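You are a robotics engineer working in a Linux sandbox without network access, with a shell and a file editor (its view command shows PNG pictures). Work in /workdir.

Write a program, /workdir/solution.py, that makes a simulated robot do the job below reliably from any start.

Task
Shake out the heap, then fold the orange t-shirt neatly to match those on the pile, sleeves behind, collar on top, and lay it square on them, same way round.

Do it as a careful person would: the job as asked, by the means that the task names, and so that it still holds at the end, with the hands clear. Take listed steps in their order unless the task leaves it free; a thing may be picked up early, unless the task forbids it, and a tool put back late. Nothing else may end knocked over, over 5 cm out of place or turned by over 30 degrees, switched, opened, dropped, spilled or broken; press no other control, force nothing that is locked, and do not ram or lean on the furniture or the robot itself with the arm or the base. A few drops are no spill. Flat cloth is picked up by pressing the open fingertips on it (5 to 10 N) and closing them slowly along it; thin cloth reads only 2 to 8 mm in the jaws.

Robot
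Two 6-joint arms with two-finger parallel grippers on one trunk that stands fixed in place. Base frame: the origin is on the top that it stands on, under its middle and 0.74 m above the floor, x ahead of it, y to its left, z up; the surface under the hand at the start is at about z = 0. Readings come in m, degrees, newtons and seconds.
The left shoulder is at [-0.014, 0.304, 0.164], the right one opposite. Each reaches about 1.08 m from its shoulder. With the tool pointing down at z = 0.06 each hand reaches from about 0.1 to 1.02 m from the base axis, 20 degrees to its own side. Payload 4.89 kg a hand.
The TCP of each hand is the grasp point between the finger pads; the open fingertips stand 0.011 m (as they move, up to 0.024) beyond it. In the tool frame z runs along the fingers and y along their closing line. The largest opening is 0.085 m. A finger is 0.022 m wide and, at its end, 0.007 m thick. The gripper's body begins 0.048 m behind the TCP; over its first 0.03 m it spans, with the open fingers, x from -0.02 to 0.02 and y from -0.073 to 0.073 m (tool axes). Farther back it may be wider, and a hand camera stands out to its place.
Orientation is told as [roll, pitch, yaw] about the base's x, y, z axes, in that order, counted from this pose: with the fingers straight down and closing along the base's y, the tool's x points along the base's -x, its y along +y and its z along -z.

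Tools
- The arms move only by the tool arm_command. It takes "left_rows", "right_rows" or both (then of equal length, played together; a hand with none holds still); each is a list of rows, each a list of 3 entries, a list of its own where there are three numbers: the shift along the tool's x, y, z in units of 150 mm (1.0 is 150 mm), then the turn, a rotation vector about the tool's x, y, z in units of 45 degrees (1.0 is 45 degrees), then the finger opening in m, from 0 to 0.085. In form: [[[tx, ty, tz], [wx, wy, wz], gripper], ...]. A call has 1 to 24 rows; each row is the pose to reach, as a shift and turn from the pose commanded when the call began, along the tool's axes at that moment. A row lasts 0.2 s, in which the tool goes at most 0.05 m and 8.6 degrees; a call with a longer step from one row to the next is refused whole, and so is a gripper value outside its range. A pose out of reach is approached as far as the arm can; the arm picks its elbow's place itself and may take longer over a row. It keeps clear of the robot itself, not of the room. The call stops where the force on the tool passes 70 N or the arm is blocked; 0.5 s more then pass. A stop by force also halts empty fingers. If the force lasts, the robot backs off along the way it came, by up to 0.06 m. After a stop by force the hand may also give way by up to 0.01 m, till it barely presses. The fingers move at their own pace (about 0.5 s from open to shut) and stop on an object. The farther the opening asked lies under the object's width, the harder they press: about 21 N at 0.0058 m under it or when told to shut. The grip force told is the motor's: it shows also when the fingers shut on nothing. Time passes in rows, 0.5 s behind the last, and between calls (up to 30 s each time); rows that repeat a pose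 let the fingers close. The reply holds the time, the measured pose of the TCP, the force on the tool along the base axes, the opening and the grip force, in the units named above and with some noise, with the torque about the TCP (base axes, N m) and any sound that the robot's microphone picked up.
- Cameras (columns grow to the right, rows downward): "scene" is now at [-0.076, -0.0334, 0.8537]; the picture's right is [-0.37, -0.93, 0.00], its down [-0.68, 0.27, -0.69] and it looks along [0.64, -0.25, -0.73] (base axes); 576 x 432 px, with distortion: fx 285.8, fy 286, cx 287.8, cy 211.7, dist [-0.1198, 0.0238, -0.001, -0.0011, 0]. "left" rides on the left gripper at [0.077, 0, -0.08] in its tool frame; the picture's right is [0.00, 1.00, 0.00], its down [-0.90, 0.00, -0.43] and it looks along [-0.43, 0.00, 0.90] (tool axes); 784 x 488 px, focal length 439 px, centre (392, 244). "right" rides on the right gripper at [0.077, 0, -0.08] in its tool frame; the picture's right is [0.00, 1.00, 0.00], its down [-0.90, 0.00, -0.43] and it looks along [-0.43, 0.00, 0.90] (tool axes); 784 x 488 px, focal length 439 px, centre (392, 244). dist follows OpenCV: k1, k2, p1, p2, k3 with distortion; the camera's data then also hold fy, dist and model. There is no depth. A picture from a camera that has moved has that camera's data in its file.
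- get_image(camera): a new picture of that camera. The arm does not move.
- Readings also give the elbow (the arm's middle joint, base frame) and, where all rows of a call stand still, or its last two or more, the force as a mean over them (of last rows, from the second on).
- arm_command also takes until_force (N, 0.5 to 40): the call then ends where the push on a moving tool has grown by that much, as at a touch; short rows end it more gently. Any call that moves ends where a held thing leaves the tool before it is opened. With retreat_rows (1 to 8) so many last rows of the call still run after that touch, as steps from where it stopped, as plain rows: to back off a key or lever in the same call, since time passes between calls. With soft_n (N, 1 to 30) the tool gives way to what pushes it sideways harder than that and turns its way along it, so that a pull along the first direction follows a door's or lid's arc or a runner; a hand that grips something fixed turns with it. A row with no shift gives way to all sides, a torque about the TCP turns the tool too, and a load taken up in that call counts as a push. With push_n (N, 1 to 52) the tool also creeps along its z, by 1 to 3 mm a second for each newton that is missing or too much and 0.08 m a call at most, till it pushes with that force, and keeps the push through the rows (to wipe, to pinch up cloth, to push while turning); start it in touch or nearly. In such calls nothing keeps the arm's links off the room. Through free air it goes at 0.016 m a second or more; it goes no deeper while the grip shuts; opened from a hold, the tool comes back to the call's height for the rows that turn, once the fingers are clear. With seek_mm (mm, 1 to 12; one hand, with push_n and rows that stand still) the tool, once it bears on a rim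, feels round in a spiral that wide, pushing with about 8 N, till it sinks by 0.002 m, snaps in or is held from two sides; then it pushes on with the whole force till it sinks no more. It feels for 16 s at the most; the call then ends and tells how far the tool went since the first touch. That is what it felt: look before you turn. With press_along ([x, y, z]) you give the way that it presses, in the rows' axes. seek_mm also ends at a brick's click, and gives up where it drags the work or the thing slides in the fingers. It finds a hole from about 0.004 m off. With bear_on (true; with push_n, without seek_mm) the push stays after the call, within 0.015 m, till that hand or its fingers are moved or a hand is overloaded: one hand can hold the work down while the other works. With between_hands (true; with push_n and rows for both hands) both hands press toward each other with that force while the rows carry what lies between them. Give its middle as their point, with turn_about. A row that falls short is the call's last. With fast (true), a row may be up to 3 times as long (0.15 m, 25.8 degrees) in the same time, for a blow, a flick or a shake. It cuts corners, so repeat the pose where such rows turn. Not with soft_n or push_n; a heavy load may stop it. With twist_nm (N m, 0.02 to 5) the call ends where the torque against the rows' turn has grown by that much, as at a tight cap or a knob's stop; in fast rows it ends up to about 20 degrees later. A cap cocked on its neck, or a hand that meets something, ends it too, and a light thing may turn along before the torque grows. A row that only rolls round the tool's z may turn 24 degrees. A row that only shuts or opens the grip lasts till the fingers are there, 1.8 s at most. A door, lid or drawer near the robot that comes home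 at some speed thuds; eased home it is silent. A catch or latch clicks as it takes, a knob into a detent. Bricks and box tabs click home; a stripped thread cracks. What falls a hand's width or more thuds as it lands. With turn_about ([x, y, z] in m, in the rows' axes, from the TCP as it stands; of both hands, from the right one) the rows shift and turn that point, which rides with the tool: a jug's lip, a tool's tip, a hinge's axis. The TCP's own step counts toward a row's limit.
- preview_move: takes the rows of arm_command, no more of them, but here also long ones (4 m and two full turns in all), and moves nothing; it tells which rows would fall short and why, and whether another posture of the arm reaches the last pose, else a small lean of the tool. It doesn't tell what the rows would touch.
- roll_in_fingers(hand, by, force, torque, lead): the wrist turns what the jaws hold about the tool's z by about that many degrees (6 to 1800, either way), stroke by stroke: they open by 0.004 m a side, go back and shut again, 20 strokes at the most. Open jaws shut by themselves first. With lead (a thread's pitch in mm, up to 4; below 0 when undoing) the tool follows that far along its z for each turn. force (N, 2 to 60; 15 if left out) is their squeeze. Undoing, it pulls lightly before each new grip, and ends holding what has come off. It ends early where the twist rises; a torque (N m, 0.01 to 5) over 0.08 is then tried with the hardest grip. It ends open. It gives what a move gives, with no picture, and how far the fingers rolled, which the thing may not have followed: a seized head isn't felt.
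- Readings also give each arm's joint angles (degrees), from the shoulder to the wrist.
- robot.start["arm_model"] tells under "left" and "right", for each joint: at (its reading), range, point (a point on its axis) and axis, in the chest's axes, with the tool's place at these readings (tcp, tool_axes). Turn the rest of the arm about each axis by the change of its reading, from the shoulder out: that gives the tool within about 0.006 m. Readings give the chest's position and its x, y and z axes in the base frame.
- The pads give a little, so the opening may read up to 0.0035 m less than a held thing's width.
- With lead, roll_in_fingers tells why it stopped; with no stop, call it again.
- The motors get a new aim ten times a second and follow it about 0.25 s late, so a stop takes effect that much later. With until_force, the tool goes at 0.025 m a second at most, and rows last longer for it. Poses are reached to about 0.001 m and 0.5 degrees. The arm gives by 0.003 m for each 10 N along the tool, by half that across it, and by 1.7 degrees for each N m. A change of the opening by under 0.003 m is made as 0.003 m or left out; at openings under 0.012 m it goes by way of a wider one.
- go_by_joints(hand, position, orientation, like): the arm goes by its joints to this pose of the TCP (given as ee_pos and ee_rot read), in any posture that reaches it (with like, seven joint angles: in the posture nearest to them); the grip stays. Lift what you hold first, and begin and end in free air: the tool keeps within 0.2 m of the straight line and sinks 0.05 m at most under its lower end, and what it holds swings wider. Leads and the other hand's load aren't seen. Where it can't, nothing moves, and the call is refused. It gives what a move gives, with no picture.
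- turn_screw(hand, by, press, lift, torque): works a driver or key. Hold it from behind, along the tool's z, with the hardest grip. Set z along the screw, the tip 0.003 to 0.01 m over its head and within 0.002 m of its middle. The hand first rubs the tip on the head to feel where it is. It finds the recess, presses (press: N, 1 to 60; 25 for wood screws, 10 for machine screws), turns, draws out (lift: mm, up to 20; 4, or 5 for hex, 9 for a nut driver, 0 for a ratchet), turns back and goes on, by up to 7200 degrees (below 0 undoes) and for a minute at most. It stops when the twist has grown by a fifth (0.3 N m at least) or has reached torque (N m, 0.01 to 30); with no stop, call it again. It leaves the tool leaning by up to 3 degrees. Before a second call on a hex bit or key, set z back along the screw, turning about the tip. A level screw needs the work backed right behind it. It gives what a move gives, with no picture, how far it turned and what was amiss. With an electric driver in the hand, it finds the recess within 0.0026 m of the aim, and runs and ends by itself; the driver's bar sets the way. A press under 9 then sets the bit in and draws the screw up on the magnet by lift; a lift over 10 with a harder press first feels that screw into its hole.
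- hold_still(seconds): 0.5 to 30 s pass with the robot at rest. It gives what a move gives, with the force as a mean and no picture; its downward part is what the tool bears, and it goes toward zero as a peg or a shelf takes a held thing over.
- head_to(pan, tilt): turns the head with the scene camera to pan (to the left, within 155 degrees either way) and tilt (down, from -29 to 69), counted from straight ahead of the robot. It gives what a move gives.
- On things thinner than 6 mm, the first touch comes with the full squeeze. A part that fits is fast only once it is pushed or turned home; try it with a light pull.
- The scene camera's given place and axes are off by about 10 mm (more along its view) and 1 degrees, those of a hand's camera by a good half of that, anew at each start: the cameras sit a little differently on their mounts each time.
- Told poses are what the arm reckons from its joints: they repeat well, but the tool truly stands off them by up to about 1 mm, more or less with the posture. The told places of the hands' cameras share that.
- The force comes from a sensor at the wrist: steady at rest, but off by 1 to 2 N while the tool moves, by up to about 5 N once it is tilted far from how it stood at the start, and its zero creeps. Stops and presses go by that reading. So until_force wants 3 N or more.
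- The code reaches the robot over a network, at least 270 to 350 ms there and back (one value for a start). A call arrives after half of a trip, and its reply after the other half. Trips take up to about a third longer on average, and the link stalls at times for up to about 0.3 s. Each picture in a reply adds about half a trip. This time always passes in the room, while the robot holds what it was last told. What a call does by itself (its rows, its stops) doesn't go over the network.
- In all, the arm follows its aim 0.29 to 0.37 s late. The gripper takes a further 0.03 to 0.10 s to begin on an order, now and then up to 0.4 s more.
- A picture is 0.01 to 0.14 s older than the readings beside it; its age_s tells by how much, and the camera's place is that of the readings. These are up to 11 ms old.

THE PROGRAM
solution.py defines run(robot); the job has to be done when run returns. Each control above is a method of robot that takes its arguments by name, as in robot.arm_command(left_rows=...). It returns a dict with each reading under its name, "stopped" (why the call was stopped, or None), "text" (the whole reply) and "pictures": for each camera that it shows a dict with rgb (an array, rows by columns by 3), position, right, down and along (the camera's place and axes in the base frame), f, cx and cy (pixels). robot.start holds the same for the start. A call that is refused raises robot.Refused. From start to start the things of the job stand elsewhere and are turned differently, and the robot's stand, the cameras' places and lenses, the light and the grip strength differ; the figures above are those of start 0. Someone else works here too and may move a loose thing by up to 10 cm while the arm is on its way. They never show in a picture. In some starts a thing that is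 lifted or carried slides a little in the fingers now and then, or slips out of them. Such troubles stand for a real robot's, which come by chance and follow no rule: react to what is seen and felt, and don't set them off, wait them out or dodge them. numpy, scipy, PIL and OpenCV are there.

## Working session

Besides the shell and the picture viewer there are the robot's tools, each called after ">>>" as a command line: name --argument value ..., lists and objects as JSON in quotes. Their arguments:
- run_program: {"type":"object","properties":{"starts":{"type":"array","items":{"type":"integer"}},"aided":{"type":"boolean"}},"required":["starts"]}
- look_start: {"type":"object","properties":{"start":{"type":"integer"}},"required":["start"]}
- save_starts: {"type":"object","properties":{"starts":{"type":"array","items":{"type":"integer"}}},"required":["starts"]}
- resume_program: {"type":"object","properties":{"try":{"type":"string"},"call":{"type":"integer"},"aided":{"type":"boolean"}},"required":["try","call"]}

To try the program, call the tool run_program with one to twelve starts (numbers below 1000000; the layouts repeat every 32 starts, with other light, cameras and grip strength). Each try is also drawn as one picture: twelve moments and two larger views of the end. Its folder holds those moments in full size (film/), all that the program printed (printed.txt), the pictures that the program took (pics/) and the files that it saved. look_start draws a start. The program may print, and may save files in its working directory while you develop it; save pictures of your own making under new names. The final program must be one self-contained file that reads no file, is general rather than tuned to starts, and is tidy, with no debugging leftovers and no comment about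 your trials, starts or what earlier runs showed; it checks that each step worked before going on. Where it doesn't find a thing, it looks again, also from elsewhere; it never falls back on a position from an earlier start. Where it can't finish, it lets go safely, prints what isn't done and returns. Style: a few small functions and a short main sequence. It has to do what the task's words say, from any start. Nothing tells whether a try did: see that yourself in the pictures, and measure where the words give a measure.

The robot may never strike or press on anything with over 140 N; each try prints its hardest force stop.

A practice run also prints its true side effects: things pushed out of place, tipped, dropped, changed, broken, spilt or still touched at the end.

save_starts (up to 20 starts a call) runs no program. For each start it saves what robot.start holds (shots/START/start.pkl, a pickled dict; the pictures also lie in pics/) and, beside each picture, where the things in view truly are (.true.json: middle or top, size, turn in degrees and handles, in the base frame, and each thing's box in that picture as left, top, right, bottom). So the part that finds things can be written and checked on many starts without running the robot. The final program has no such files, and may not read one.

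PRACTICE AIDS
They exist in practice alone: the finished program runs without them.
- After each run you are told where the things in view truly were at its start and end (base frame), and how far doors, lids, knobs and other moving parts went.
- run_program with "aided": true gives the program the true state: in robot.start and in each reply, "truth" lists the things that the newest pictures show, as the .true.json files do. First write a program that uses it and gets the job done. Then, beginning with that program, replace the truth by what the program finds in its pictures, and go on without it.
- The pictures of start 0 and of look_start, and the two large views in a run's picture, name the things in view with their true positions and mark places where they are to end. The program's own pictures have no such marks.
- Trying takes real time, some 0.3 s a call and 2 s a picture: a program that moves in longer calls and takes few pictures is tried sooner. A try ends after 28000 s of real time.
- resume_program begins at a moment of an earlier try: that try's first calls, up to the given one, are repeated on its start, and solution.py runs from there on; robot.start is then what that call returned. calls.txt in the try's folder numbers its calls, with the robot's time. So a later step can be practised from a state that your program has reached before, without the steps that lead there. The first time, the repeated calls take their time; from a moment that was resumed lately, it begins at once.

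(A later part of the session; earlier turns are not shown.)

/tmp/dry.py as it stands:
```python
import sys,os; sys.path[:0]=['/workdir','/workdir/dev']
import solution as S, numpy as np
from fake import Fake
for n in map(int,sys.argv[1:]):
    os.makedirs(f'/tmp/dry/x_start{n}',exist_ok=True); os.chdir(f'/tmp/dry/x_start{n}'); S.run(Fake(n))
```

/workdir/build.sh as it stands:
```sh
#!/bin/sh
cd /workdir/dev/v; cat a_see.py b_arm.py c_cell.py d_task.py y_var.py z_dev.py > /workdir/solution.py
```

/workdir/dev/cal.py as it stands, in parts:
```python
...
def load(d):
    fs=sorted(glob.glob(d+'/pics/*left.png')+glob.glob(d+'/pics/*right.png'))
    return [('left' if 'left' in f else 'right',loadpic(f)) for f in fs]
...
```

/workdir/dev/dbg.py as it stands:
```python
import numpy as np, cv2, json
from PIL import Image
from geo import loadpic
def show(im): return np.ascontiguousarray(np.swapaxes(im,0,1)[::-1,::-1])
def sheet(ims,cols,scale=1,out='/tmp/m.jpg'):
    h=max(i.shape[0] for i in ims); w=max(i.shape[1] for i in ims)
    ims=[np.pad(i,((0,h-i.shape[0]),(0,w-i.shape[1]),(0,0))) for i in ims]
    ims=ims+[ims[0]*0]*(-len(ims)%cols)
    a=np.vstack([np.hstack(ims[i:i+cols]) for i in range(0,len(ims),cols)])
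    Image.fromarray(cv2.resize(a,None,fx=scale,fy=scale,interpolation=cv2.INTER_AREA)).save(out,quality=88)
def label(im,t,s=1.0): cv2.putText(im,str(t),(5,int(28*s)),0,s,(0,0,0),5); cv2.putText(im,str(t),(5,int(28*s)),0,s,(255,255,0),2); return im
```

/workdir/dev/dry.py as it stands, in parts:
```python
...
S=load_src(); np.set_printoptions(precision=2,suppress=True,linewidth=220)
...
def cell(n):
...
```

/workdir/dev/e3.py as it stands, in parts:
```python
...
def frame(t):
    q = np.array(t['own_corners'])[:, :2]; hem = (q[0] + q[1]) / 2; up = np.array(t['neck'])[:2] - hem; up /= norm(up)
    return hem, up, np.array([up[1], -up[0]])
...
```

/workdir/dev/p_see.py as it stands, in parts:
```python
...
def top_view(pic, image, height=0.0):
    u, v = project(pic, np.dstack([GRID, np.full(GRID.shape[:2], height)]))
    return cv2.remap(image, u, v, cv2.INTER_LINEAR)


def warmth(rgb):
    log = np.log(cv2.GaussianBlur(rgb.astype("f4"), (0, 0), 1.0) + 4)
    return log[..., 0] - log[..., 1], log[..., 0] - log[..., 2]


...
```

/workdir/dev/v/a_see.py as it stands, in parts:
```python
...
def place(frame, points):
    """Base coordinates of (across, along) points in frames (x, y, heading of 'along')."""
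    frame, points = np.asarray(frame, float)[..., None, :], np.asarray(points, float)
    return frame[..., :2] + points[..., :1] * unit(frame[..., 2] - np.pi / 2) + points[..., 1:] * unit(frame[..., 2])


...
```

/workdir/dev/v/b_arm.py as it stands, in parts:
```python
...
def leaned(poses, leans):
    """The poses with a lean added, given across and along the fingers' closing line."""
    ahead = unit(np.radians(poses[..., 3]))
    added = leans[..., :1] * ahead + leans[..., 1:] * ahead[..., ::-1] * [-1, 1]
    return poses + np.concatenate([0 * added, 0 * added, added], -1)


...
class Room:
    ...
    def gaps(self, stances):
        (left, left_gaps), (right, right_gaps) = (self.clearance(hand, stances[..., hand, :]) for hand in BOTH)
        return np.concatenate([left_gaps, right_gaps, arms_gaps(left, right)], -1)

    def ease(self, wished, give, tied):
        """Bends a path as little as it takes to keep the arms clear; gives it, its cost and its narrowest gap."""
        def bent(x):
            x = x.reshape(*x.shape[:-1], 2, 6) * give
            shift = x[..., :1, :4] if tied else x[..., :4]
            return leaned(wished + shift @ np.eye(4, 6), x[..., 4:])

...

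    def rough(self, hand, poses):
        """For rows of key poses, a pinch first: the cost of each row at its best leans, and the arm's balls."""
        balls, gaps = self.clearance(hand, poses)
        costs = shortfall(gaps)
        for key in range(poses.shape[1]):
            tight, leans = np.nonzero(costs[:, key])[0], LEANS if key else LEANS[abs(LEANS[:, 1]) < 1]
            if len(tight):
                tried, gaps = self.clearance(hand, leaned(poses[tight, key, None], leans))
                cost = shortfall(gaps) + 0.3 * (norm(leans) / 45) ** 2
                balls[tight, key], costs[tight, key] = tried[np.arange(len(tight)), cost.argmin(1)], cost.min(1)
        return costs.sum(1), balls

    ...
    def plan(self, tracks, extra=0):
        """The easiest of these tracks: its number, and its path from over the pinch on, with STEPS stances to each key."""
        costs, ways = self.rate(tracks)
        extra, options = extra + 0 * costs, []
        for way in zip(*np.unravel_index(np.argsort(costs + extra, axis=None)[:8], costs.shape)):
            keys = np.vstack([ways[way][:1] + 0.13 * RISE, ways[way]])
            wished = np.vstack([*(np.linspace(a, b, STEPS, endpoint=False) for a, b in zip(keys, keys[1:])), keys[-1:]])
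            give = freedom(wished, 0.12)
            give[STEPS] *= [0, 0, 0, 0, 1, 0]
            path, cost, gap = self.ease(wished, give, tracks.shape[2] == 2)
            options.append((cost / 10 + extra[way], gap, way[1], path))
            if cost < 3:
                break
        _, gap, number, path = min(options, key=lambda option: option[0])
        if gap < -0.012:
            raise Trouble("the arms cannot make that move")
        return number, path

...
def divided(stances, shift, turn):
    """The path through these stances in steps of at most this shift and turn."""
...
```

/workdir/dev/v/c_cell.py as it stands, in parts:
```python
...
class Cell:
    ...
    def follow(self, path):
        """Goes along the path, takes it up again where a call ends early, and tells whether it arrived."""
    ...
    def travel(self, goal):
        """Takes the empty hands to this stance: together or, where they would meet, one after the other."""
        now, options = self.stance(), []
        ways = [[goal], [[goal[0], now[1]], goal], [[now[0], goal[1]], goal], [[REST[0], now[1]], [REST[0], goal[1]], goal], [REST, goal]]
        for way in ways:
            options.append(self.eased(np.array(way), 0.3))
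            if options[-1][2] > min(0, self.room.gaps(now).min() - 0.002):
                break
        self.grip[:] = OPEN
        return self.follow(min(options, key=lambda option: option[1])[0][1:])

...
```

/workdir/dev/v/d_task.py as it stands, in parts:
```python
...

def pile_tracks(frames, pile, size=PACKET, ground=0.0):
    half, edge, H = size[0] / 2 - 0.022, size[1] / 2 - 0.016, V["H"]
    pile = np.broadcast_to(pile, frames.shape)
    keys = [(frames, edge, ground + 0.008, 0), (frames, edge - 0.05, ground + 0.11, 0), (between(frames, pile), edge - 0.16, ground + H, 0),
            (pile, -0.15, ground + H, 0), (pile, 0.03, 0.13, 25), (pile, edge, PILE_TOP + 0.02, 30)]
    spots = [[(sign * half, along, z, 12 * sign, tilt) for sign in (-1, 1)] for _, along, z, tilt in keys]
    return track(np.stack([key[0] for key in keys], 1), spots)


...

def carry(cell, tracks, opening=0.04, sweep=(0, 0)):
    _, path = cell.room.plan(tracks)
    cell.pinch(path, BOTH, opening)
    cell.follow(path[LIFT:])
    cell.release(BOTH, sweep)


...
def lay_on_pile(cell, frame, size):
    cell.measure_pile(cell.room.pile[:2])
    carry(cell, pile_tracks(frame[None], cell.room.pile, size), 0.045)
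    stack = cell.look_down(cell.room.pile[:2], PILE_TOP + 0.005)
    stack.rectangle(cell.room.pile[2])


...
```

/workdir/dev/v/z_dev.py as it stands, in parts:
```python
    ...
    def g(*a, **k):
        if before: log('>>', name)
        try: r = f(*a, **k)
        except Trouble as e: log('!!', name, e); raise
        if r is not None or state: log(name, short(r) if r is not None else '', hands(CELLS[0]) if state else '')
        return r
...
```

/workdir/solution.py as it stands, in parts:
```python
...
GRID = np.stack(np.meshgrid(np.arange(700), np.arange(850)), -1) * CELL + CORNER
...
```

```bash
    p=l['pile'][0] if l['pile'] else (S.place(c.room.table,[(-.76,-.17)])[0],45)
    c.room.pile=np.array([*p[0],np.radians(p[1])]); c.room.pile_size=np.array([.215,.244])
    c.picture=lambda h: None; c.measure_pile=lambda p: (c.look_down(p,0),1)
    def look_down(*a):
        S.Cell.look_down(c,*a); return c.look()
    c.look_down=look_down
    c.notes=[]; c.worst=1; c.goals=[]
    ch,pl,es=c.room.choose,c.room.plan,c.room.ease
    def choose(foot,tr):
        t=time.time(); r=ch(foot,tr); c.notes.append(f'ch {r[1][0]:.1f} ({time.time()-t:.1f}s)'); c.goals+=[(g,np.array(foot)) for g in r[0]]; return r
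    def ease(*a): r=es(*a); c.eases.append(r); return r
    def plan(*a):
        t=time.time(); c.eases=[]
        try: r=pl(*a)
        except S.Trouble: c.notes.append(str([f'{e[2]:.3f}' for e in c.eases])); raise
        e=[e for e in c.eases if e[0] is r[1]][0]; c.notes.append(f'pl {e[1]:.0f} {e[2]:.3f} ({len(c.eases)},{time.time()-t:.1f}s)'); c.plan=r[1]
        if c.goals: c.goal=c.goals[r[0]%len(c.goals)]
        return r
    c.eases=[]; c.room.choose,c.room.plan,c.room.ease=choose,plan,ease
    send=c.send
    def s2(path,hands=S.BOTH,**k):
        g=c.room.gaps(np.array(path)); i,j=np.unravel_index(g.argmin(),g.shape); c.worst=min(c.worst,g.min())
        if VERB and g.min()<-.008: print('        !','/'.join(f.function for f in inspect.stack()[1:4]),i,len(path),'LRG'[j//25],j%25,g.min().round(3),*np.array(path)[i])
        send(path,hands,**k); r.yaw_hint={h:np.array(path)[-1,h,3] for h in hands}; r.fix_joints()
    c.send=s2
    c.overview()
    return c
def draw(c,title,polys):
    im=np.full((*S.GRID.shape[:2],3),90,'u1'); im[c.room.free(S.GRID)>0]=(215,190,150)
    cv2.polylines(im,[px(S,S.place(c.room.pile,c.room.pile_size/2*np.array([[1,1],[1,-1],[-1,-1],[-1,1]])))],True,(0,0,255),2)
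    for p,col in zip(polys,((200,100,30),(0,140,0),(0,0,0))): cv2.polylines(im,[px(S,p)],True,col,2)
    for h in (0,1): p=c.plan[S.STEPS:,h]; col=[(255,0,0),(0,0,255)][h]; cv2.polylines(im,[px(S,p[:,:2])],False,col,2); cv2.circle(im,px(S,p[0,:2]),6,col,-1)
    return label(show(im)[60:560,130:730].copy(),title,.9)
def step(c,name,f):
    c.notes.clear(); c.goals.clear(); c.worst=1; t=c.state['time']; t0=time.time()
    try: r=f()
    except S.Trouble as e: r=None; c.notes.append('TROUBLE '+str(e))
    c.overview()
    print('   ',name,*c.notes,'worst',np.round(c.worst,3),f"{c.state['time']-t:.0f}s cpu {time.time()-t0:.0f}",flush=True); return r
def fold(c,frame,ims,n,sides=(-1,1)):
    full=S.place(frame,outline(S.OPEN_SIDE,S.OPEN_SIDE)); c.shirt=shape(full,S.place(frame,[S.EMBLEM])[0])
    def look():
        g,foot=c.goal; side=int(np.sign(foot[0,0])); c.poly=S.place(g,S.mirror(outline(S.FOLDED_SIDE,S.OPEN_SIDE),side)); c.shirt=shape(c.poly); return c.shirt
    c.look=look; r=step(c,'A',lambda:S.turn_over(c,[(s,frame) for s in sides]))
    if r is None: return
    side,f=r; ims.append(draw(c,f'{n} A side {side}',[full,c.poly]))
    strip=S.place(f,outline(S.FOLDED_SIDE,S.FOLDED_SIDE))
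    def look(): c.shirt=shape(strip); return c.shirt
    c.look=look; f2=step(c,'B',lambda:S.fold_side(c,side,f)); 
    if f2 is None: return
    pk=S.place(f2,[(-.1075,0),(.1075,0),(.1075,.245),(-.1075,.245)])
    def look(): c.shirt=shape(pk,S.place(f2,[(0,.17)])[0]); return c.shirt
    c.look=look; r=step(c,'C',lambda:S.fold_across(c,f2))
    if r: step(c,'D',lambda:S.lay_on_pile(c,*r)); ims.append(draw(c,f'{n} D',[pk]))
def laid_frame(c,side):
    g,foot=c.goal; w=S.place(g,foot); P=S.mirror([(0.28, 0.38), (0.182, 0), (0.058, 0.498), (-0.14, 0.465), (-0.182, 0.3), (-0.182, 0)],side)
    hem=(w[1]+w[5])/2; f=np.array([*hem,S.heading(w[4]-w[5])]); return f,int(np.sign(S.local(f,w[1])[0]))
if __name__=='__main__':
    ims=[]
    for n in map(int,sys.argv[1:]):
        c=cell(n); sh=L[n]['shirt']; print(n); sides=(-1,1)
        if sh['lies_open']>.9:
            q=np.array(sh['own_corners'])[:,:2]; hem=(q[0]+q[1])/2; frame=np.array([*hem,S.heading(np.array(sh['neck'][:2])-hem)])
        else:
            ctr=np.array(sh['centre'][:2]); c.shirt=shape(ctr+.09*S.unit(np.arange(12)*np.pi/6)); step(c,'dangle',lambda:S.dangle(c,c.shirt))
            g,foot=c.goal; rope=S.place(g,[(-.02,0),(.02,0),(.08,-.3),(.02,-.52),(-.02,-.52),(-.08,-.3)]); ims.append(draw(c,f'{n} dangle',[rope]))
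            c.shirt=shape(rope)
            step(c,'ends',lambda:S.spread_by_ends(c,c.shirt)); g,foot=c.goal; tri=S.place(g,np.array(foot)[[0,1,5]]); ims.append(draw(c,f'{n} ends',[rope,tri]))
            c.shirt=shape(tri); step(c,'lobe',lambda:S.spread_by_lobe(c,c.shirt)); g,foot=c.goal; ims.append(draw(c,f'{n} lobe',[tri,S.place(g,np.array(foot)[[0,1,5,4]])]))
            side=1-2*(n%2); held=S.line_frame(*S.mirror([S.CUFF,S.HEM],side)[::side]); frame=np.array([0,0,g[2]-held[2]+np.pi/2]); frame[:2]=g[:2]-S.place(frame,[held[:2]])[0]
            for up in (0,0):
                full=S.place(frame,outline(S.OPEN_SIDE,S.OPEN_SIDE)); c.shirt=shape(full,S.place(frame,[S.EMBLEM])[0] if up else None); old=c.goal
                step(c,f'side {side} {up}',lambda:S.spread_by_side(c,c.shirt,side,frame)); g,foot=c.goal
                if c.goal is not old: ims.append(draw(c,f'{n} side {side} up {up}',[full,S.place(g,np.array(foot)[[1,0,2,3,4,5]])])); frame,side=laid_frame(c,side)
            sides=(side,)
        fold(c,frame,ims,n,sides)
    sheet(ims,7 if len(ims)>8 else 4,.45 if len(ims)>8 else .7,os.environ.get('OUT','/tmp/m.jpg'))
EOF
cat >> /workdir/dev/fake.py <<'EOF'
    def fix_joints(s):
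        for h,y in s.yaw_hint.items(): s.r[('left','right')[h]+'_joint angles']=[0]*6+[-y*(2*h-1)]
EOF
cd /workdir; (V=1 OUT=/tmp/m2.jpg python3 dev/dry.py 0 6 21 > /tmp/t/a.txt 2>&1 &); V=1 python3 dev/dry.py 26 16 2>&1 | cut -c1-200; sleep 10; cut -c1-200 /tmp/t/a.txt
```

```text
        ! follow/travel/watch_from 0 20 R 6 -0.022 [ 0.55 -0.09  0.23  3.5   0.    0.4 ] [ 0.26 -0.38  0.23 -3.6  -2.6   1.69]
26
    dangle ch 0.0 (0.8s) pl 6 0.010 (8,3.6s) worst -0.001 33s cpu 5
        ! follow/travel/aim 15 24 R 10 -0.023 [ 0.51 -0.08  0.34 38.88 11.09 17.97] [  0.33  -0.16   0.34  -3.98  16.72 -10.94]
        ! follow/travel/watch_from 22 24 G 5 -0.026 [ 0.52 -0.19  0.31 34.93  4.66 28.31] [ 0.29 -0.15  0.34 20.53 22.58 26.7 ]
        ! follow/travel/watch_from 5 22 R 10 -0.019 [ 0.51 -0.13  0.35 48.95  2.05 27.09] [ 0.33 -0.23  0.38 -7.62 19.08  3.38]
    ends ch 0.0 (1.7s) ch 0.0 (2.2s) pl 4 0.011 (8,5.8s) worst -0.026 39s cpu 12
        ! follow/travel/aim 20 24 G 3 -0.014 [ 0.37  0.03  0.26 56.19  2.39  8.02] [  0.24  -0.18   0.27 -13.81  21.5   40.16]
        ! follow/spread/spread_by_lobe 23 24 R 4 -0.026 [  0.38  -0.41   0.04 -24.11  -0.49   1.22] [ -0.01  -0.24   0.04 -24.11  -1.57  42.68]
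        ! follow/spread/spread_by_lobe 0 3 R 4 -0.027 [  0.37  -0.42   0.03 -24.11  -0.46   1.14] [ -0.01  -0.25   0.03 -24.11  -7.92  41.83]
        ! follow/travel/watch_from 7 24 R 4 -0.079 [ 0.4  -0.32  0.23  6.32  3.18  6.45] [  0.06  -0.16   0.1  -41.68 -29.89  35.75]
    lobe ch 2.4 (2.5s) ch 2.1 (2.4s) pl 13 0.010 (8,3.9s) worst -0.079 38s cpu 11
    side 1 0 ch 2.9 (2.3s) ['-0.021', '-0.021', '-0.021', '-0.021', '-0.021', '-0.021', '-0.116', '-0.021'] TROUBLE the arms cannot make that move worst 0.012 1s cpu 6
    side 1 0 ch 2.5 (2.1s) ['-0.021', '-0.021', '-0.021', '-0.021', '-0.021', '-0.021', '-0.115', '-0.164'] TROUBLE the arms cannot make that move worst 0.012 1s cpu 5
        ! follow/turn_over/<lambda> 13 23 R 10 -0.039 [ -0.04  -0.21   0.26 -17.72  -8.46   0.24] [  0.38  -0.35   0.26 -17.72  -6.25  27.28]
    A ch 3.6 (4.4s) pl 28 -0.006 (8,3.1s) worst -0.039 28s cpu 8
        ! follow/travel/aim 19 24 R 10 -0.042 [  0.45  -0.14   0.35 -28.22  11.25  13.13] [ 0.26 -0.23  0.33  6.55 20.96  7.09]
        ! follow/pinch/carry 4 8 R 4 -0.06 [   0.29   -0.38    0.02 -207.25    3.35   -1.37] [  0.02  -0.14   0.03 152.75 -13.28  23.92]
        ! follow/carry/fold_side 2 17 R 4 -0.051 [   0.29   -0.37    0.02 -207.25    3.38   -1.74] [  0.02  -0.14   0.01 152.75 -14.06  20.99]
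    B pl 10 0.009 (8,5.0s) worst -0.06 34s cpu 6
        ! follow/carry/fold_across 13 24 G 6 -0.065 [  0.24  -0.16   0.19 -27.29  -2.73 -14.24] [  0.32  -0.01   0.19 -27.29  -0.87  28.69]
        ! follow/carry/fold_across 3 7 G 7 -0.078 [  0.07  -0.08   0.04 -27.29   0.3  -29.07] [  0.15   0.08   0.04 -27.29 -17.    22.39]
        ! follow/travel/look_down 0 20 G 8 -0.01 [  0.01  -0.07   0.17 -27.39 -27.69 -30.94] [  0.13   0.1    0.15 -27.94 -23.19  19.47]
    C pl 15 0.011 (8,3.6s) worst -0.078 28s cpu 5
        ! follow/pinch/carry 4 11 R 10 -0.047 [   0.32   -0.01    0.07 -116.29    6.54   13.86] [   0.25   -0.16    0.07 -116.29    9.1   -10.23]
    D pl 12 -0.001 (8,3.8s) worst -0.047 39s cpu 7
        ! follow/travel/watch_from 0 15 R 6 -0.011 [ 0.47 -0.03  0.24  6.   -0.09  0.85] [ 0.29 -0.36  0.26 -5.91 -0.19  1.95]
16
    dangle ch 0.0 (0.9s) pl 0 0.012 (1,0.3s) worst 0.008 28s cpu 2
    ends ch 0.0 (1.8s) ch 0.0 (1.7s) pl 1 0.012 (1,0.6s) worst 0.002 29s cpu 5
    lobe ch 0.1 (1.7s) ch 0.1 (1.6s) pl 4 0.010 (8,4.6s) worst 0.01 38s cpu 9
        ! follow/pinch/spread 4 8 L 5 -0.043 [  0.03  -0.24   0.03 -31.23 -10.24  24.58] [  0.34  -0.43   0.02 148.77  -2.66   9.08]
        ! fingers/pinch/spread 0 1 R 18 -0.011 [  0.03  -0.25   0.01 -31.23 -31.    18.8 ] [  0.34  -0.44   0.   148.77  -1.55   0.94]
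        ! follow/spread/spread_by_side 23 24 R 10 -0.037 [   0.42    0.09    0.44 -120.89    0.07    0.  ] [ 0.24 -0.22  0.44 59.11 11.1   3.65]
        ! follow/spread/spread_by_side 0 11 R 10 -0.038 [   0.44    0.1     0.45 -123.98    0.05    0.  ] [ 0.24 -0.2   0.45 56.02 13.07  7.99]
    side 1 0 ch 0.3 (2.8s) pl 58 -0.011 (8,2.3s) worst -0.043 45s cpu 6
    side -1 0 ch 0.0 (1.9s) pl 15 -0.005 (8,2.0s) worst -0.005 43s cpu 4
    A ch 0.5 (3.1s) pl 1 0.010 (1,0.3s) worst -0.0 23s cpu 4
        ! follow/travel/aim 12 24 G 5 -0.027 [ 0.44 -0.18  0.31 30.25 13.05  8.3 ] [  0.3   -0.17   0.3  -64.25  10.41  21.94]
    B pl 2 0.011 (1,0.2s) worst -0.027 21s cpu 1
    C pl 3 0.011 (5,1.3s) worst 0.004 35s cpu 2
    D pl 2 0.011 (1,0.2s) worst 0.007 33s cpu 1
0
    A ch 0.3 (4.7s) ch 0.3 (3.4s) pl 4 0.011 (8,5.8s) worst 0.004 30s cpu 15
    B pl 0 0.012 (1,0.1s) worst -0.005 19s cpu 1
    C pl 1 0.011 (1,0.5s) worst 0.008 32s cpu 1
        ! follow/carry/lay_on_pile 14 24 G 7 -0.082 [  0.46  -0.18   0.15 -95.13 -15.72 -13.53] [ 0.47 -0.06  0.15 84.87 -2.82 27.22]
    D pl 16 0.008 (8,3.6s) worst -0.082 41s cpu 4
6
    dangle ch 0.0 (0.4s) pl 0 0.038 (1,0.0s) worst 0.012 32s cpu 1
    ends ch 0.0 (2.2s) ch 0.0 (2.4s) pl 0 0.012 (1,1.0s) worst 0.008 38s cpu 6
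    lobe ch 0.0 (1.3s) ch 0.0 (1.8s) pl 0 0.012 (1,1.1s) worst 0.008 32s cpu 5
    side 1 0 ch 0.0 (1.6s) pl 2 0.011 (1,0.5s) worst 0.01 34s cpu 3
        ! follow/pinch/spread 4 5 L 1 -0.009 [  0.06  -0.23   0.01 -36.49 -13.9   10.28] [  0.35  -0.45   0.   -36.49  -0.     0.  ]
        ! fingers/pinch/spread 0 1 L 1 -0.009 [  0.06  -0.23   0.01 -36.49 -13.9   10.28] [  0.35  -0.45   0.   -36.49  -0.     0.  ]
    side -1 0 ch 0.0 (2.0s) pl 15 -0.009 (8,2.4s) worst -0.009 34s cpu 5
    A ch 0.1 (4.2s) pl 1 0.012 (1,0.8s) worst 0.003 30s cpu 6
    B pl 0 0.012 (1,0.2s) worst 0.012 26s cpu 1
    C pl 0 0.012 (1,0.6s) worst 0.012 25s cpu 1
    D pl 1 0.012 (1,0.7s) worst 0.007 30s cpu 1
        ! follow/travel/watch_from 0 15 R 4 -0.017 [ 0.47 -0.06  0.24  5.91  0.    0.76] [ 0.34 -0.43  0.23 -6.   -1.09  0.31]
21
    dangle ch 0.0 (0.7s) pl 0 0.014 (1,0.0s) worst 0.01 24s cpu 1
    ends ch 0.0 (2.2s) ch 0.0 (2.3s) pl 0 0.012 (1,0.7s) worst 0.006 33s cpu 6
    lobe ch 0.0 (2.3s) ch 0.0 (2.3s) pl 1 0.012 (1,0.7s) worst 0.007 35s cpu 7
    side -1 0 ch 0.0 (1.9s) pl 2 0.011 (1,0.7s) worst 0.007 32s cpu 3
    side 1 0 ch 0.0 (1.7s) pl 0 0.016 (1,0.0s) worst 0.007 30s cpu 3
    A ch 0.2 (2.9s) pl 0 0.012 (1,0.8s) worst 0.005 29s cpu 4
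    B pl 0 0.012 (1,0.3s) worst 0.01 29s cpu 1
    C pl 1 0.011 (1,0.7s) worst 0.01 23s cpu 2
    D ['-0.042', '-0.029', '-0.038', '-0.039', '-0.045', '-0.046', '-0.053', '-0.043'] TROUBLE the arms cannot make that move worst 0.012 6s cpu 5
```

```bash
cd /workdir && cat > /tmp/t/p7.py <<'EOF'
import sys; sys.path.insert(0,'/workdir/dev')
import numpy as np, pickle, json, cv2, p_see as P
from scipy import ndimage
from dbg import *
L=pickle.load(open('/workdir/dev/layouts.pkl','rb')); ims=[]
for n in (3,4,5,18,19,21,24,25,30):
    st=pickle.load(open(f'/workdir/shots/{n}/start.pkl','rb')); pic=st['pictures']['scene']
    red,_=P.warmth(pic['rgb']); top=P.top_view(pic,red,.035); m=ndimage.binary_fill_holes(ndimage.binary_closing(top>.42,iterations=3))&(P.GRID[...,1]>.02)&(P.GRID[...,0]<.5)&(P.GRID[...,1]<.5)
    lab,k=ndimage.label(m); m=lab==np.bincount(lab[m]).argmax(); (cx,cy),(w,h),a=cv2.minAreaRect(P.GRID[m].astype('f4'))
    print(n,round(cx,3),round(cy,3),round(w,3),round(h,3),round(a),L[n]['pile'])
    if not L[n]['pile']: L[n]['guess']=([cx,cy],a)
    ims.append(label(show(P.top_view(pic,pic['rgb'],.035))[180:560,60:480].copy(),n))
sheet(ims,5,.8); pickle.dump(L,open('/workdir/dev/layouts.pkl','wb'))
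EOF
python3 /tmp/t/p7.py
```

```text
3 0.239 0.16 0.245 0.217 43 []
4 0.272 0.179 0.241 0.207 42 []
5 0.261 0.197 0.248 0.218 54 []
18 0.241 0.184 0.223 0.201 44 []
19 0.245 0.221 0.248 0.217 53 []
21 0.192 0.243 0.243 0.214 38 []
24 0.26 0.171 0.235 0.208 46 []
25 0.229 0.244 0.245 0.205 45 [([0.231, 0.24], 46.0)]
30 0.202 0.228 0.232 0.206 47 [([0.209, 0.23], 51.0)]
```

View /tmp/m.jpg

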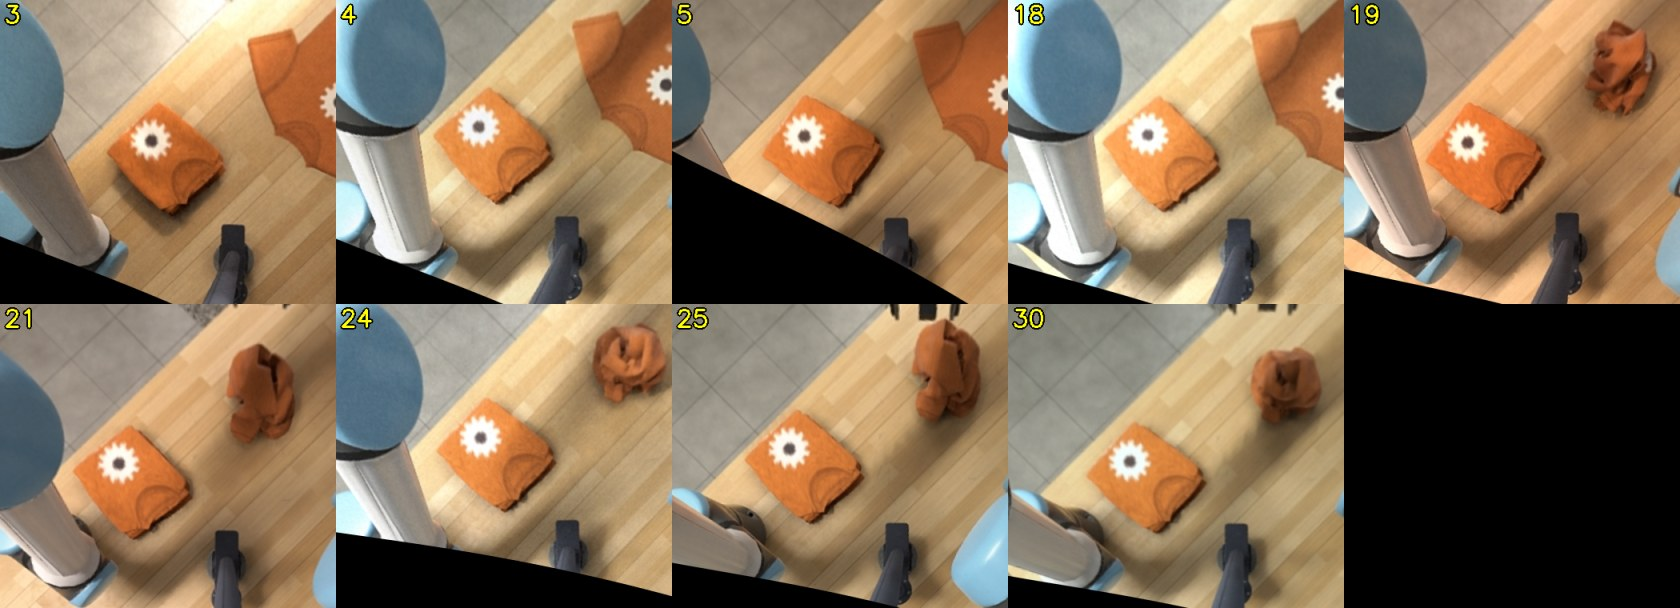

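```bash
cd /workdir/dev/v && python3 - <<'EOF'
s=open('b_arm.py').read()
i,j=s.index('        def bent(x):'),s.index('    def rough(')
s=s[:i]+'''        count, nudges = len(wished), np.tile([1e-4] * 3 + [0.02] * 3, 2)
        units = np.eye(12).reshape(12, 1, 2, 6) * give
        basis = leaned(wished + (units[:, :, :1] if tied else units) * [1, 1, 1, 0, 0, 0], units[..., 4:]) - wished
        basis = basis.reshape(12, count, 12)
        finer = np.maximum(1 - abs(np.arange(2 * count - 1)[:, None] / 2 - np.arange(count)), 0)

        def bent(x):
            return wished.reshape(count, 12) + np.einsum("nk,knd->nd", x.reshape(count, 12), basis)

        def cost(x):
            tried = finer @ bent(x) + np.eye(13, 12, -1)[:, None] * nudges
            strain = (np.minimum(self.gaps(tried.reshape(13, -1, 2, 6)) - 0.012, 0) ** 2).sum(-1) / 0.01 ** 2
            slope = np.einsum("nd,knd->nk", finer.T @ (strain[1:] - strain[0]).T / nudges, basis)
            steps = np.diff(x.reshape(count, 12), axis=0, prepend=0, append=0)
            return strain[0].sum() + 0.05 * x @ x + 0.5 * (steps ** 2).sum(), (slope - np.diff(steps, axis=0)).ravel() + 0.1 * x
        best = optimize.minimize(cost, np.zeros(give.size), jac=True, bounds=[(-4, 4)] * give.size, options={"maxfun": 70, "ftol": 1e-3})
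        path = bent(best.x).reshape(count, 2, 6)
        return path, best.fun, self.gaps(divided(path, 0.03, 8)).min()

'''+s[j:]
s=s.replace("options.append((cost / 10 + extra[way], gap, way[1], path))\n            if cost < 3:","options.append((cost / 10 - 200 * min(gap, 0) + extra[way], gap, way[1], path))\n            if cost < 6 and gap > 0:")
open('b_arm.py','w').write(s)
s=open('c_cell.py').read()
s=s.replace("return self.follow(min(options, key=lambda option: option[1])[0][1:])","return self.follow(max(options, key=lambda option: option[2])[0][1:])")
s=s.replace("options[-1][2] > min(0, self.room.gaps(now).min() - 0.002)","options[-1][2] > min(0, self.room.gaps(np.array([now, goal])).min() - 0.005)")
open('c_cell.py','w').write(s)
s=open('d_task.py').read()
s=s.replace("def pile_tracks(frames, pile, size=PACKET, ground=0.0):","def pile_tracks(frames, pile, size=PACKET, ground=0.0, inward=0.0):")
s=s.replace("[[(sign * half, along, z, 12 * sign, tilt) for sign in (-1, 1)] for","[[(inward - half, along, z, -12, tilt), (half, along, z, 12, tilt)] for")
s=s.replace('''def carry(cell, tracks, opening=0.04, sweep=(0, 0)):
    _, path = cell.room.plan(tracks)''','''def carry(cell, tracks, opening=0.04, sweep=(0, 0)):
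    _, path = cell.room.plan(tracks, 2 * np.arange(len(tracks)))''')
s=s.replace("carry(cell, pile_tracks(frame[None], cell.room.pile, size), 0.045)","carry(cell, np.vstack([pile_tracks(frame[None], cell.room.pile, size, 0, inward) for inward in (0, 0.025, 0.05)]), 0.045)")
open('d_task.py','w').write(s)
s=open('../dry.py').read()
s=s.replace("p=l['pile'][0] if l['pile'] else (S.place(c.room.table,[(-.76,-.17)])[0],45)","p=l['pile'][0] if l['pile'] else l['guess']")
s=s.replace("c.notes.append(f'pl {e[1]:.0f}","c.notes.append(f'pl#{r[0]} {e[1]:.0f}")
open('../dry.py','w').write(s)
EOF
cd /workdir; (V=1 OUT=/tmp/m2.jpg python3 dev/dry.py 0 21 25 30 > /tmp/t/a.txt 2>&1 &); V=1 python3 dev/dry.py 26 16 17 2>&1 | cut -c1-200; sleep 20; cut -c1-200 /tmp/t/a.txt
```

```text
        ! follow/travel/watch_from 0 18 R 6 -0.017 [ 0.55 -0.09  0.23  4.4   0.    0.5 ] [ 0.25 -0.38  0.24 -4.5  -2.09  1.85]
26
    dangle ch 0.0 (0.8s) pl#0 5 0.009 (1,0.5s) worst 0.001 33s cpu 2
    ends ch 0.0 (1.5s) ch 0.0 (1.4s) pl#0 5 0.009 (1,0.5s) worst -0.0 36s cpu 6
    lobe ch 2.7 (1.9s) ch 2.2 (2.2s) pl#5 10 0.010 (8,6.3s) worst -0.001 36s cpu 11
    side 1 0 ch 2.5 (2.2s) ['-0.039', '-0.039', '-0.040', '-0.040', '-0.040', '-0.039', '-0.039', '-0.039'] TROUBLE the arms cannot make that move worst 0.012 1s cpu 7
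    side 1 0 ch 2.7 (2.1s) ['-0.039', '-0.039', '-0.039', '-0.040', '-0.067', '-0.039', '-0.039', '-0.039'] TROUBLE the arms cannot make that move worst 0.012 1s cpu 8
    A ch 3.8 (3.9s) ['-0.012', '-0.036', '-0.036', '-0.012', '-0.012', '-0.012', '-0.078', '-0.013'] TROUBLE the arms cannot make that move worst 0.012 1s cpu 8
16
    dangle ch 0.0 (0.8s) pl#0 0 0.011 (1,0.4s) worst 0.011 28s cpu 2
    ends ch 0.0 (1.9s) ch 0.0 (1.9s) pl#6 1 0.004 (1,0.7s) worst 0.002 30s cpu 5
    lobe ch 0.1 (1.6s) ch 0.1 (1.6s) pl#0 4 0.008 (1,0.6s) worst 0.011 38s cpu 5
    side 1 0 ch 0.3 (1.9s) ['-0.014', '-0.014', '-0.057', '-0.014', '-0.014', '-0.016', '-0.122', '-0.067'] TROUBLE the arms cannot make that move worst 0.022 1s cpu 6
    side 1 0 ch 0.3 (1.7s) ['-0.014', '-0.014', '-0.014', '-0.014', '-0.015', '-0.015', '-0.096', '-0.101'] TROUBLE the arms cannot make that move worst 0.022 1s cpu 5
    A ch 0.5 (3.7s) pl#0 2 0.008 (1,0.5s) worst 0.008 23s cpu 5
    B pl#0 2 0.010 (1,0.5s) worst 0.006 22s cpu 1
    C pl#0 3 0.007 (1,0.6s) worst 0.008 24s cpu 1
    D pl#0 1 0.011 (1,0.5s) worst 0.011 33s cpu 1
17
    dangle ch 0.0 (0.6s) pl#0 0 0.009 (1,0.2s) worst 0.009 25s cpu 1
    ends ch 0.0 (1.4s) ch 0.0 (1.6s) pl#8 2 0.009 (1,0.4s) worst 0.01 32s cpu 4
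    lobe ch 0.1 (1.9s) ch 0.3 (1.5s) pl#0 4 0.010 (1,0.6s) worst 0.002 28s cpu 5
    side -1 0 ch 1.2 (2.2s) pl#0 1 0.009 (1,0.5s) worst 0.011 31s cpu 3
        ! follow/pinch/spread 7 8 L 1 -0.009 [  0.07  -0.24   0.01 -47.68 -11.32  12.43] [  0.31  -0.5    0.   -47.68   2.89  -3.18]
        ! fingers/pinch/spread 0 1 L 1 -0.009 [  0.07  -0.24   0.01 -47.68 -11.32  12.43] [  0.31  -0.5    0.   -47.68   2.89  -3.18]
    side 1 0 ch 0.7 (2.1s) pl#1 11 -0.009 (8,6.5s) worst -0.009 35s cpu 10
    A ch 0.3 (2.8s) pl#2 2 0.010 (1,0.3s) worst 0.01 33s cpu 3
    B pl#0 0 0.012 (1,0.3s) worst 0.011 18s cpu 1
    C pl#0 10 0.004 (8,2.5s) worst 0.004 35s cpu 3
    D pl#0 1 0.011 (1,0.3s) worst 0.011 37s cpu 1
0
    A ch 0.3 (3.4s) ch 0.3 (3.4s) pl#6 4 0.011 (1,0.8s) worst 0.009 28s cpu 8
    B pl#0 0 0.013 (1,0.1s) worst 0.011 19s cpu 1
    C pl#0 1 0.011 (1,0.4s) worst 0.011 32s cpu 1
    D ['-0.077', '-0.069', '-0.086', '-0.016', '-0.016', '-0.045', '-0.050', '-0.045'] TROUBLE the arms cannot make that move worst 0.061 5s cpu 4
        ! follow/travel/watch_from 0 17 R 4 -0.01 [ 0.47 -0.06  0.24  4.4   0.    0.59] [ 0.34 -0.43  0.23 -4.5  -2.02  0.2 ]
21
    dangle ch 0.0 (0.9s) pl#0 0 0.020 (1,0.0s) worst 0.012 32s cpu 1
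    ends ch 0.0 (2.3s) ch 0.0 (1.6s) pl#0 1 0.011 (1,0.6s) worst 0.011 29s cpu 5
    lobe ch 0.0 (1.9s) ch 0.0 (2.1s) pl#0 2 0.009 (1,0.7s) worst 0.009 35s cpu 6
    side -1 0 ch 0.0 (1.5s) pl#3 7 -0.000 (8,5.8s) worst -0.0 37s cpu 8
    side 1 0 ch 0.0 (1.4s) pl#0 1 0.009 (1,0.7s) worst 0.012 35s cpu 3
    A ch 0.2 (4.3s) pl#0 1 0.010 (1,0.4s) worst 0.01 35s cpu 5
    B pl#0 0 0.011 (1,0.2s) worst 0.011 19s cpu 1
    C pl#0 2 0.011 (1,0.6s) worst 0.011 34s cpu 1
    D pl#0 2 0.011 (3,1.4s) worst 0.011 32s cpu 2
25
    dangle ch 0.0 (0.5s) pl#1 0 0.042 (1,0.0s) worst 0.022 32s cpu 1
    ends ch 0.0 (1.5s) ch 0.0 (1.4s) pl#0 0 0.011 (1,0.3s) worst 0.011 28s cpu 3
    lobe ch 0.0 (1.7s) ch 0.0 (1.5s) pl#0 0 0.012 (1,0.2s) worst 0.012 32s cpu 4
    side -1 0 ch 0.0 (1.8s) pl#2 1 0.007 (1,0.6s) worst 0.006 35s cpu 3
    side 1 0 ch 0.0 (1.9s) pl#0 0 0.010 (1,0.4s) worst 0.012 34s cpu 3
    A ch 0.2 (3.1s) pl#0 0 0.018 (1,0.0s) worst 0.018 31s cpu 3
    B pl#0 0 0.012 (1,0.2s) worst 0.012 19s cpu 0
    C pl#0 2 0.011 (1,0.3s) worst 0.011 30s cpu 1
    D pl#0 1 0.012 (1,0.6s) worst 0.011 35s cpu 1
30
    dangle ch 0.0 (0.5s) pl#0 0 0.040 (1,0.0s) worst 0.021 32s cpu 1
    ends ch 0.0 (1.8s) ch 0.0 (2.0s) pl#8 0 0.010 (1,0.5s) worst 0.01 37s cpu 5
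    lobe ch 0.0 (1.4s) ch 0.0 (1.3s) pl#6 0 0.012 (1,0.5s) worst 0.012 30s cpu 3
    side 1 0 ch 0.0 (1.8s) pl#0 1 0.010 (1,0.8s) worst 0.011 34s cpu 3
    side -1 0 ch 0.0 (1.6s) pl#4 3 -0.003 (8,2.9s) worst -0.003 34s cpu 5
    A ch 0.3 (3.3s) pl#0 0 0.010 (1,0.8s) worst 0.012 27s cpu 5
    B pl#0 0 0.012 (1,0.6s) worst 0.012 21s cpu 1
    C pl#0 2 0.010 (1,0.7s) worst 0.007 30s cpu 2
    D pl#1 2 0.012 (3,3.5s) worst 0.012 35s cpu 4
```

```bash
cd /workdir && python3 - <<'EOF'
s=open('dev/dry.py').read()
s=s.replace("except S.Trouble: c.notes.append(str([f'{e[2]:.3f}' for e in c.eases])); raise","""except S.Trouble:
            e=max(c.eases,key=lambda e:e[2]); g=c.room.gaps(e[0]); i,j=np.unravel_index(g.argmin(),g.shape)
            c.notes.append(f"best {e[2]:.3f} at {i} {'LRG'[j//25]}{j%25} {e[0][i,0]} {e[0][i,1]}"); raise""")
open('dev/dry.py','w').write(s)
EOF
python3 dev/dry.py 26 16 2>&1 | cut -c1-260
```

```text
26
    dangle ch 0.0 (0.8s) pl#0 5 0.009 (1,0.3s) worst 0.001 33s cpu 1
    ends ch 0.0 (1.6s) ch 0.0 (1.7s) pl#0 5 0.009 (1,0.3s) worst -0.0 36s cpu 5
    lobe ch 2.7 (1.6s) ch 2.2 (1.7s) pl#5 10 0.010 (8,3.0s) worst -0.001 36s cpu 7
    side 1 0 ch 2.5 (2.0s) best -0.039 at 3 L0 [  0.03  -0.29   0.   -27.55 -34.49  17.99] [  0.35  -0.45   0.   152.45  -4.49   2.34] TROUBLE the arms cannot make that move worst 0.012 1s cpu 5
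    side 1 0 ch 2.7 (2.1s) best -0.039 at 3 L0 [  0.03  -0.29   0.   -27.55 -34.53  18.02] [  0.35  -0.45   0.   152.45  -5.05   2.63] TROUBLE the arms cannot make that move worst 0.012 1s cpu 5
    A ch 3.8 (3.5s) best -0.012 at 3 L1 [  0.04  -0.24   0.   -14.65 -26.01   6.8 ] [  0.46  -0.35   0.   165.35 -18.14   4.74] TROUBLE the arms cannot make that move worst 0.012 1s cpu 6
16
    dangle ch 0.0 (0.7s) pl#0 0 0.011 (1,0.2s) worst 0.011 28s cpu 1
    ends ch 0.0 (1.5s) ch 0.0 (1.7s) pl#6 1 0.004 (1,0.4s) worst 0.002 30s cpu 4
    lobe ch 0.1 (1.6s) ch 0.1 (1.4s) pl#0 4 0.008 (1,0.3s) worst 0.011 38s cpu 4
    side 1 0 ch 0.3 (2.0s) best -0.014 at 3 R18 [  0.03  -0.25   0.   -33.78 -17.88  11.96] [  0.33  -0.45   0.   146.22  -0.3    0.2 ] TROUBLE the arms cannot make that move worst 0.022 1s cpu 4
    side 1 0 ch 0.3 (2.0s) best -0.014 at 3 R18 [  0.03  -0.25   0.   -33.78 -18.    12.04] [  0.33  -0.45   0.   146.22  -0.38   0.25] TROUBLE the arms cannot make that move worst 0.022 1s cpu 4
    A ch 0.5 (3.2s) pl#0 2 0.008 (1,0.3s) worst 0.008 23s cpu 4
    B pl#0 2 0.010 (1,0.3s) worst 0.006 22s cpu 1
    C pl#0 3 0.007 (1,0.3s) worst 0.008 24s cpu 1
    D pl#0 1 0.011 (1,0.2s) worst 0.011 33s cpu 1
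```

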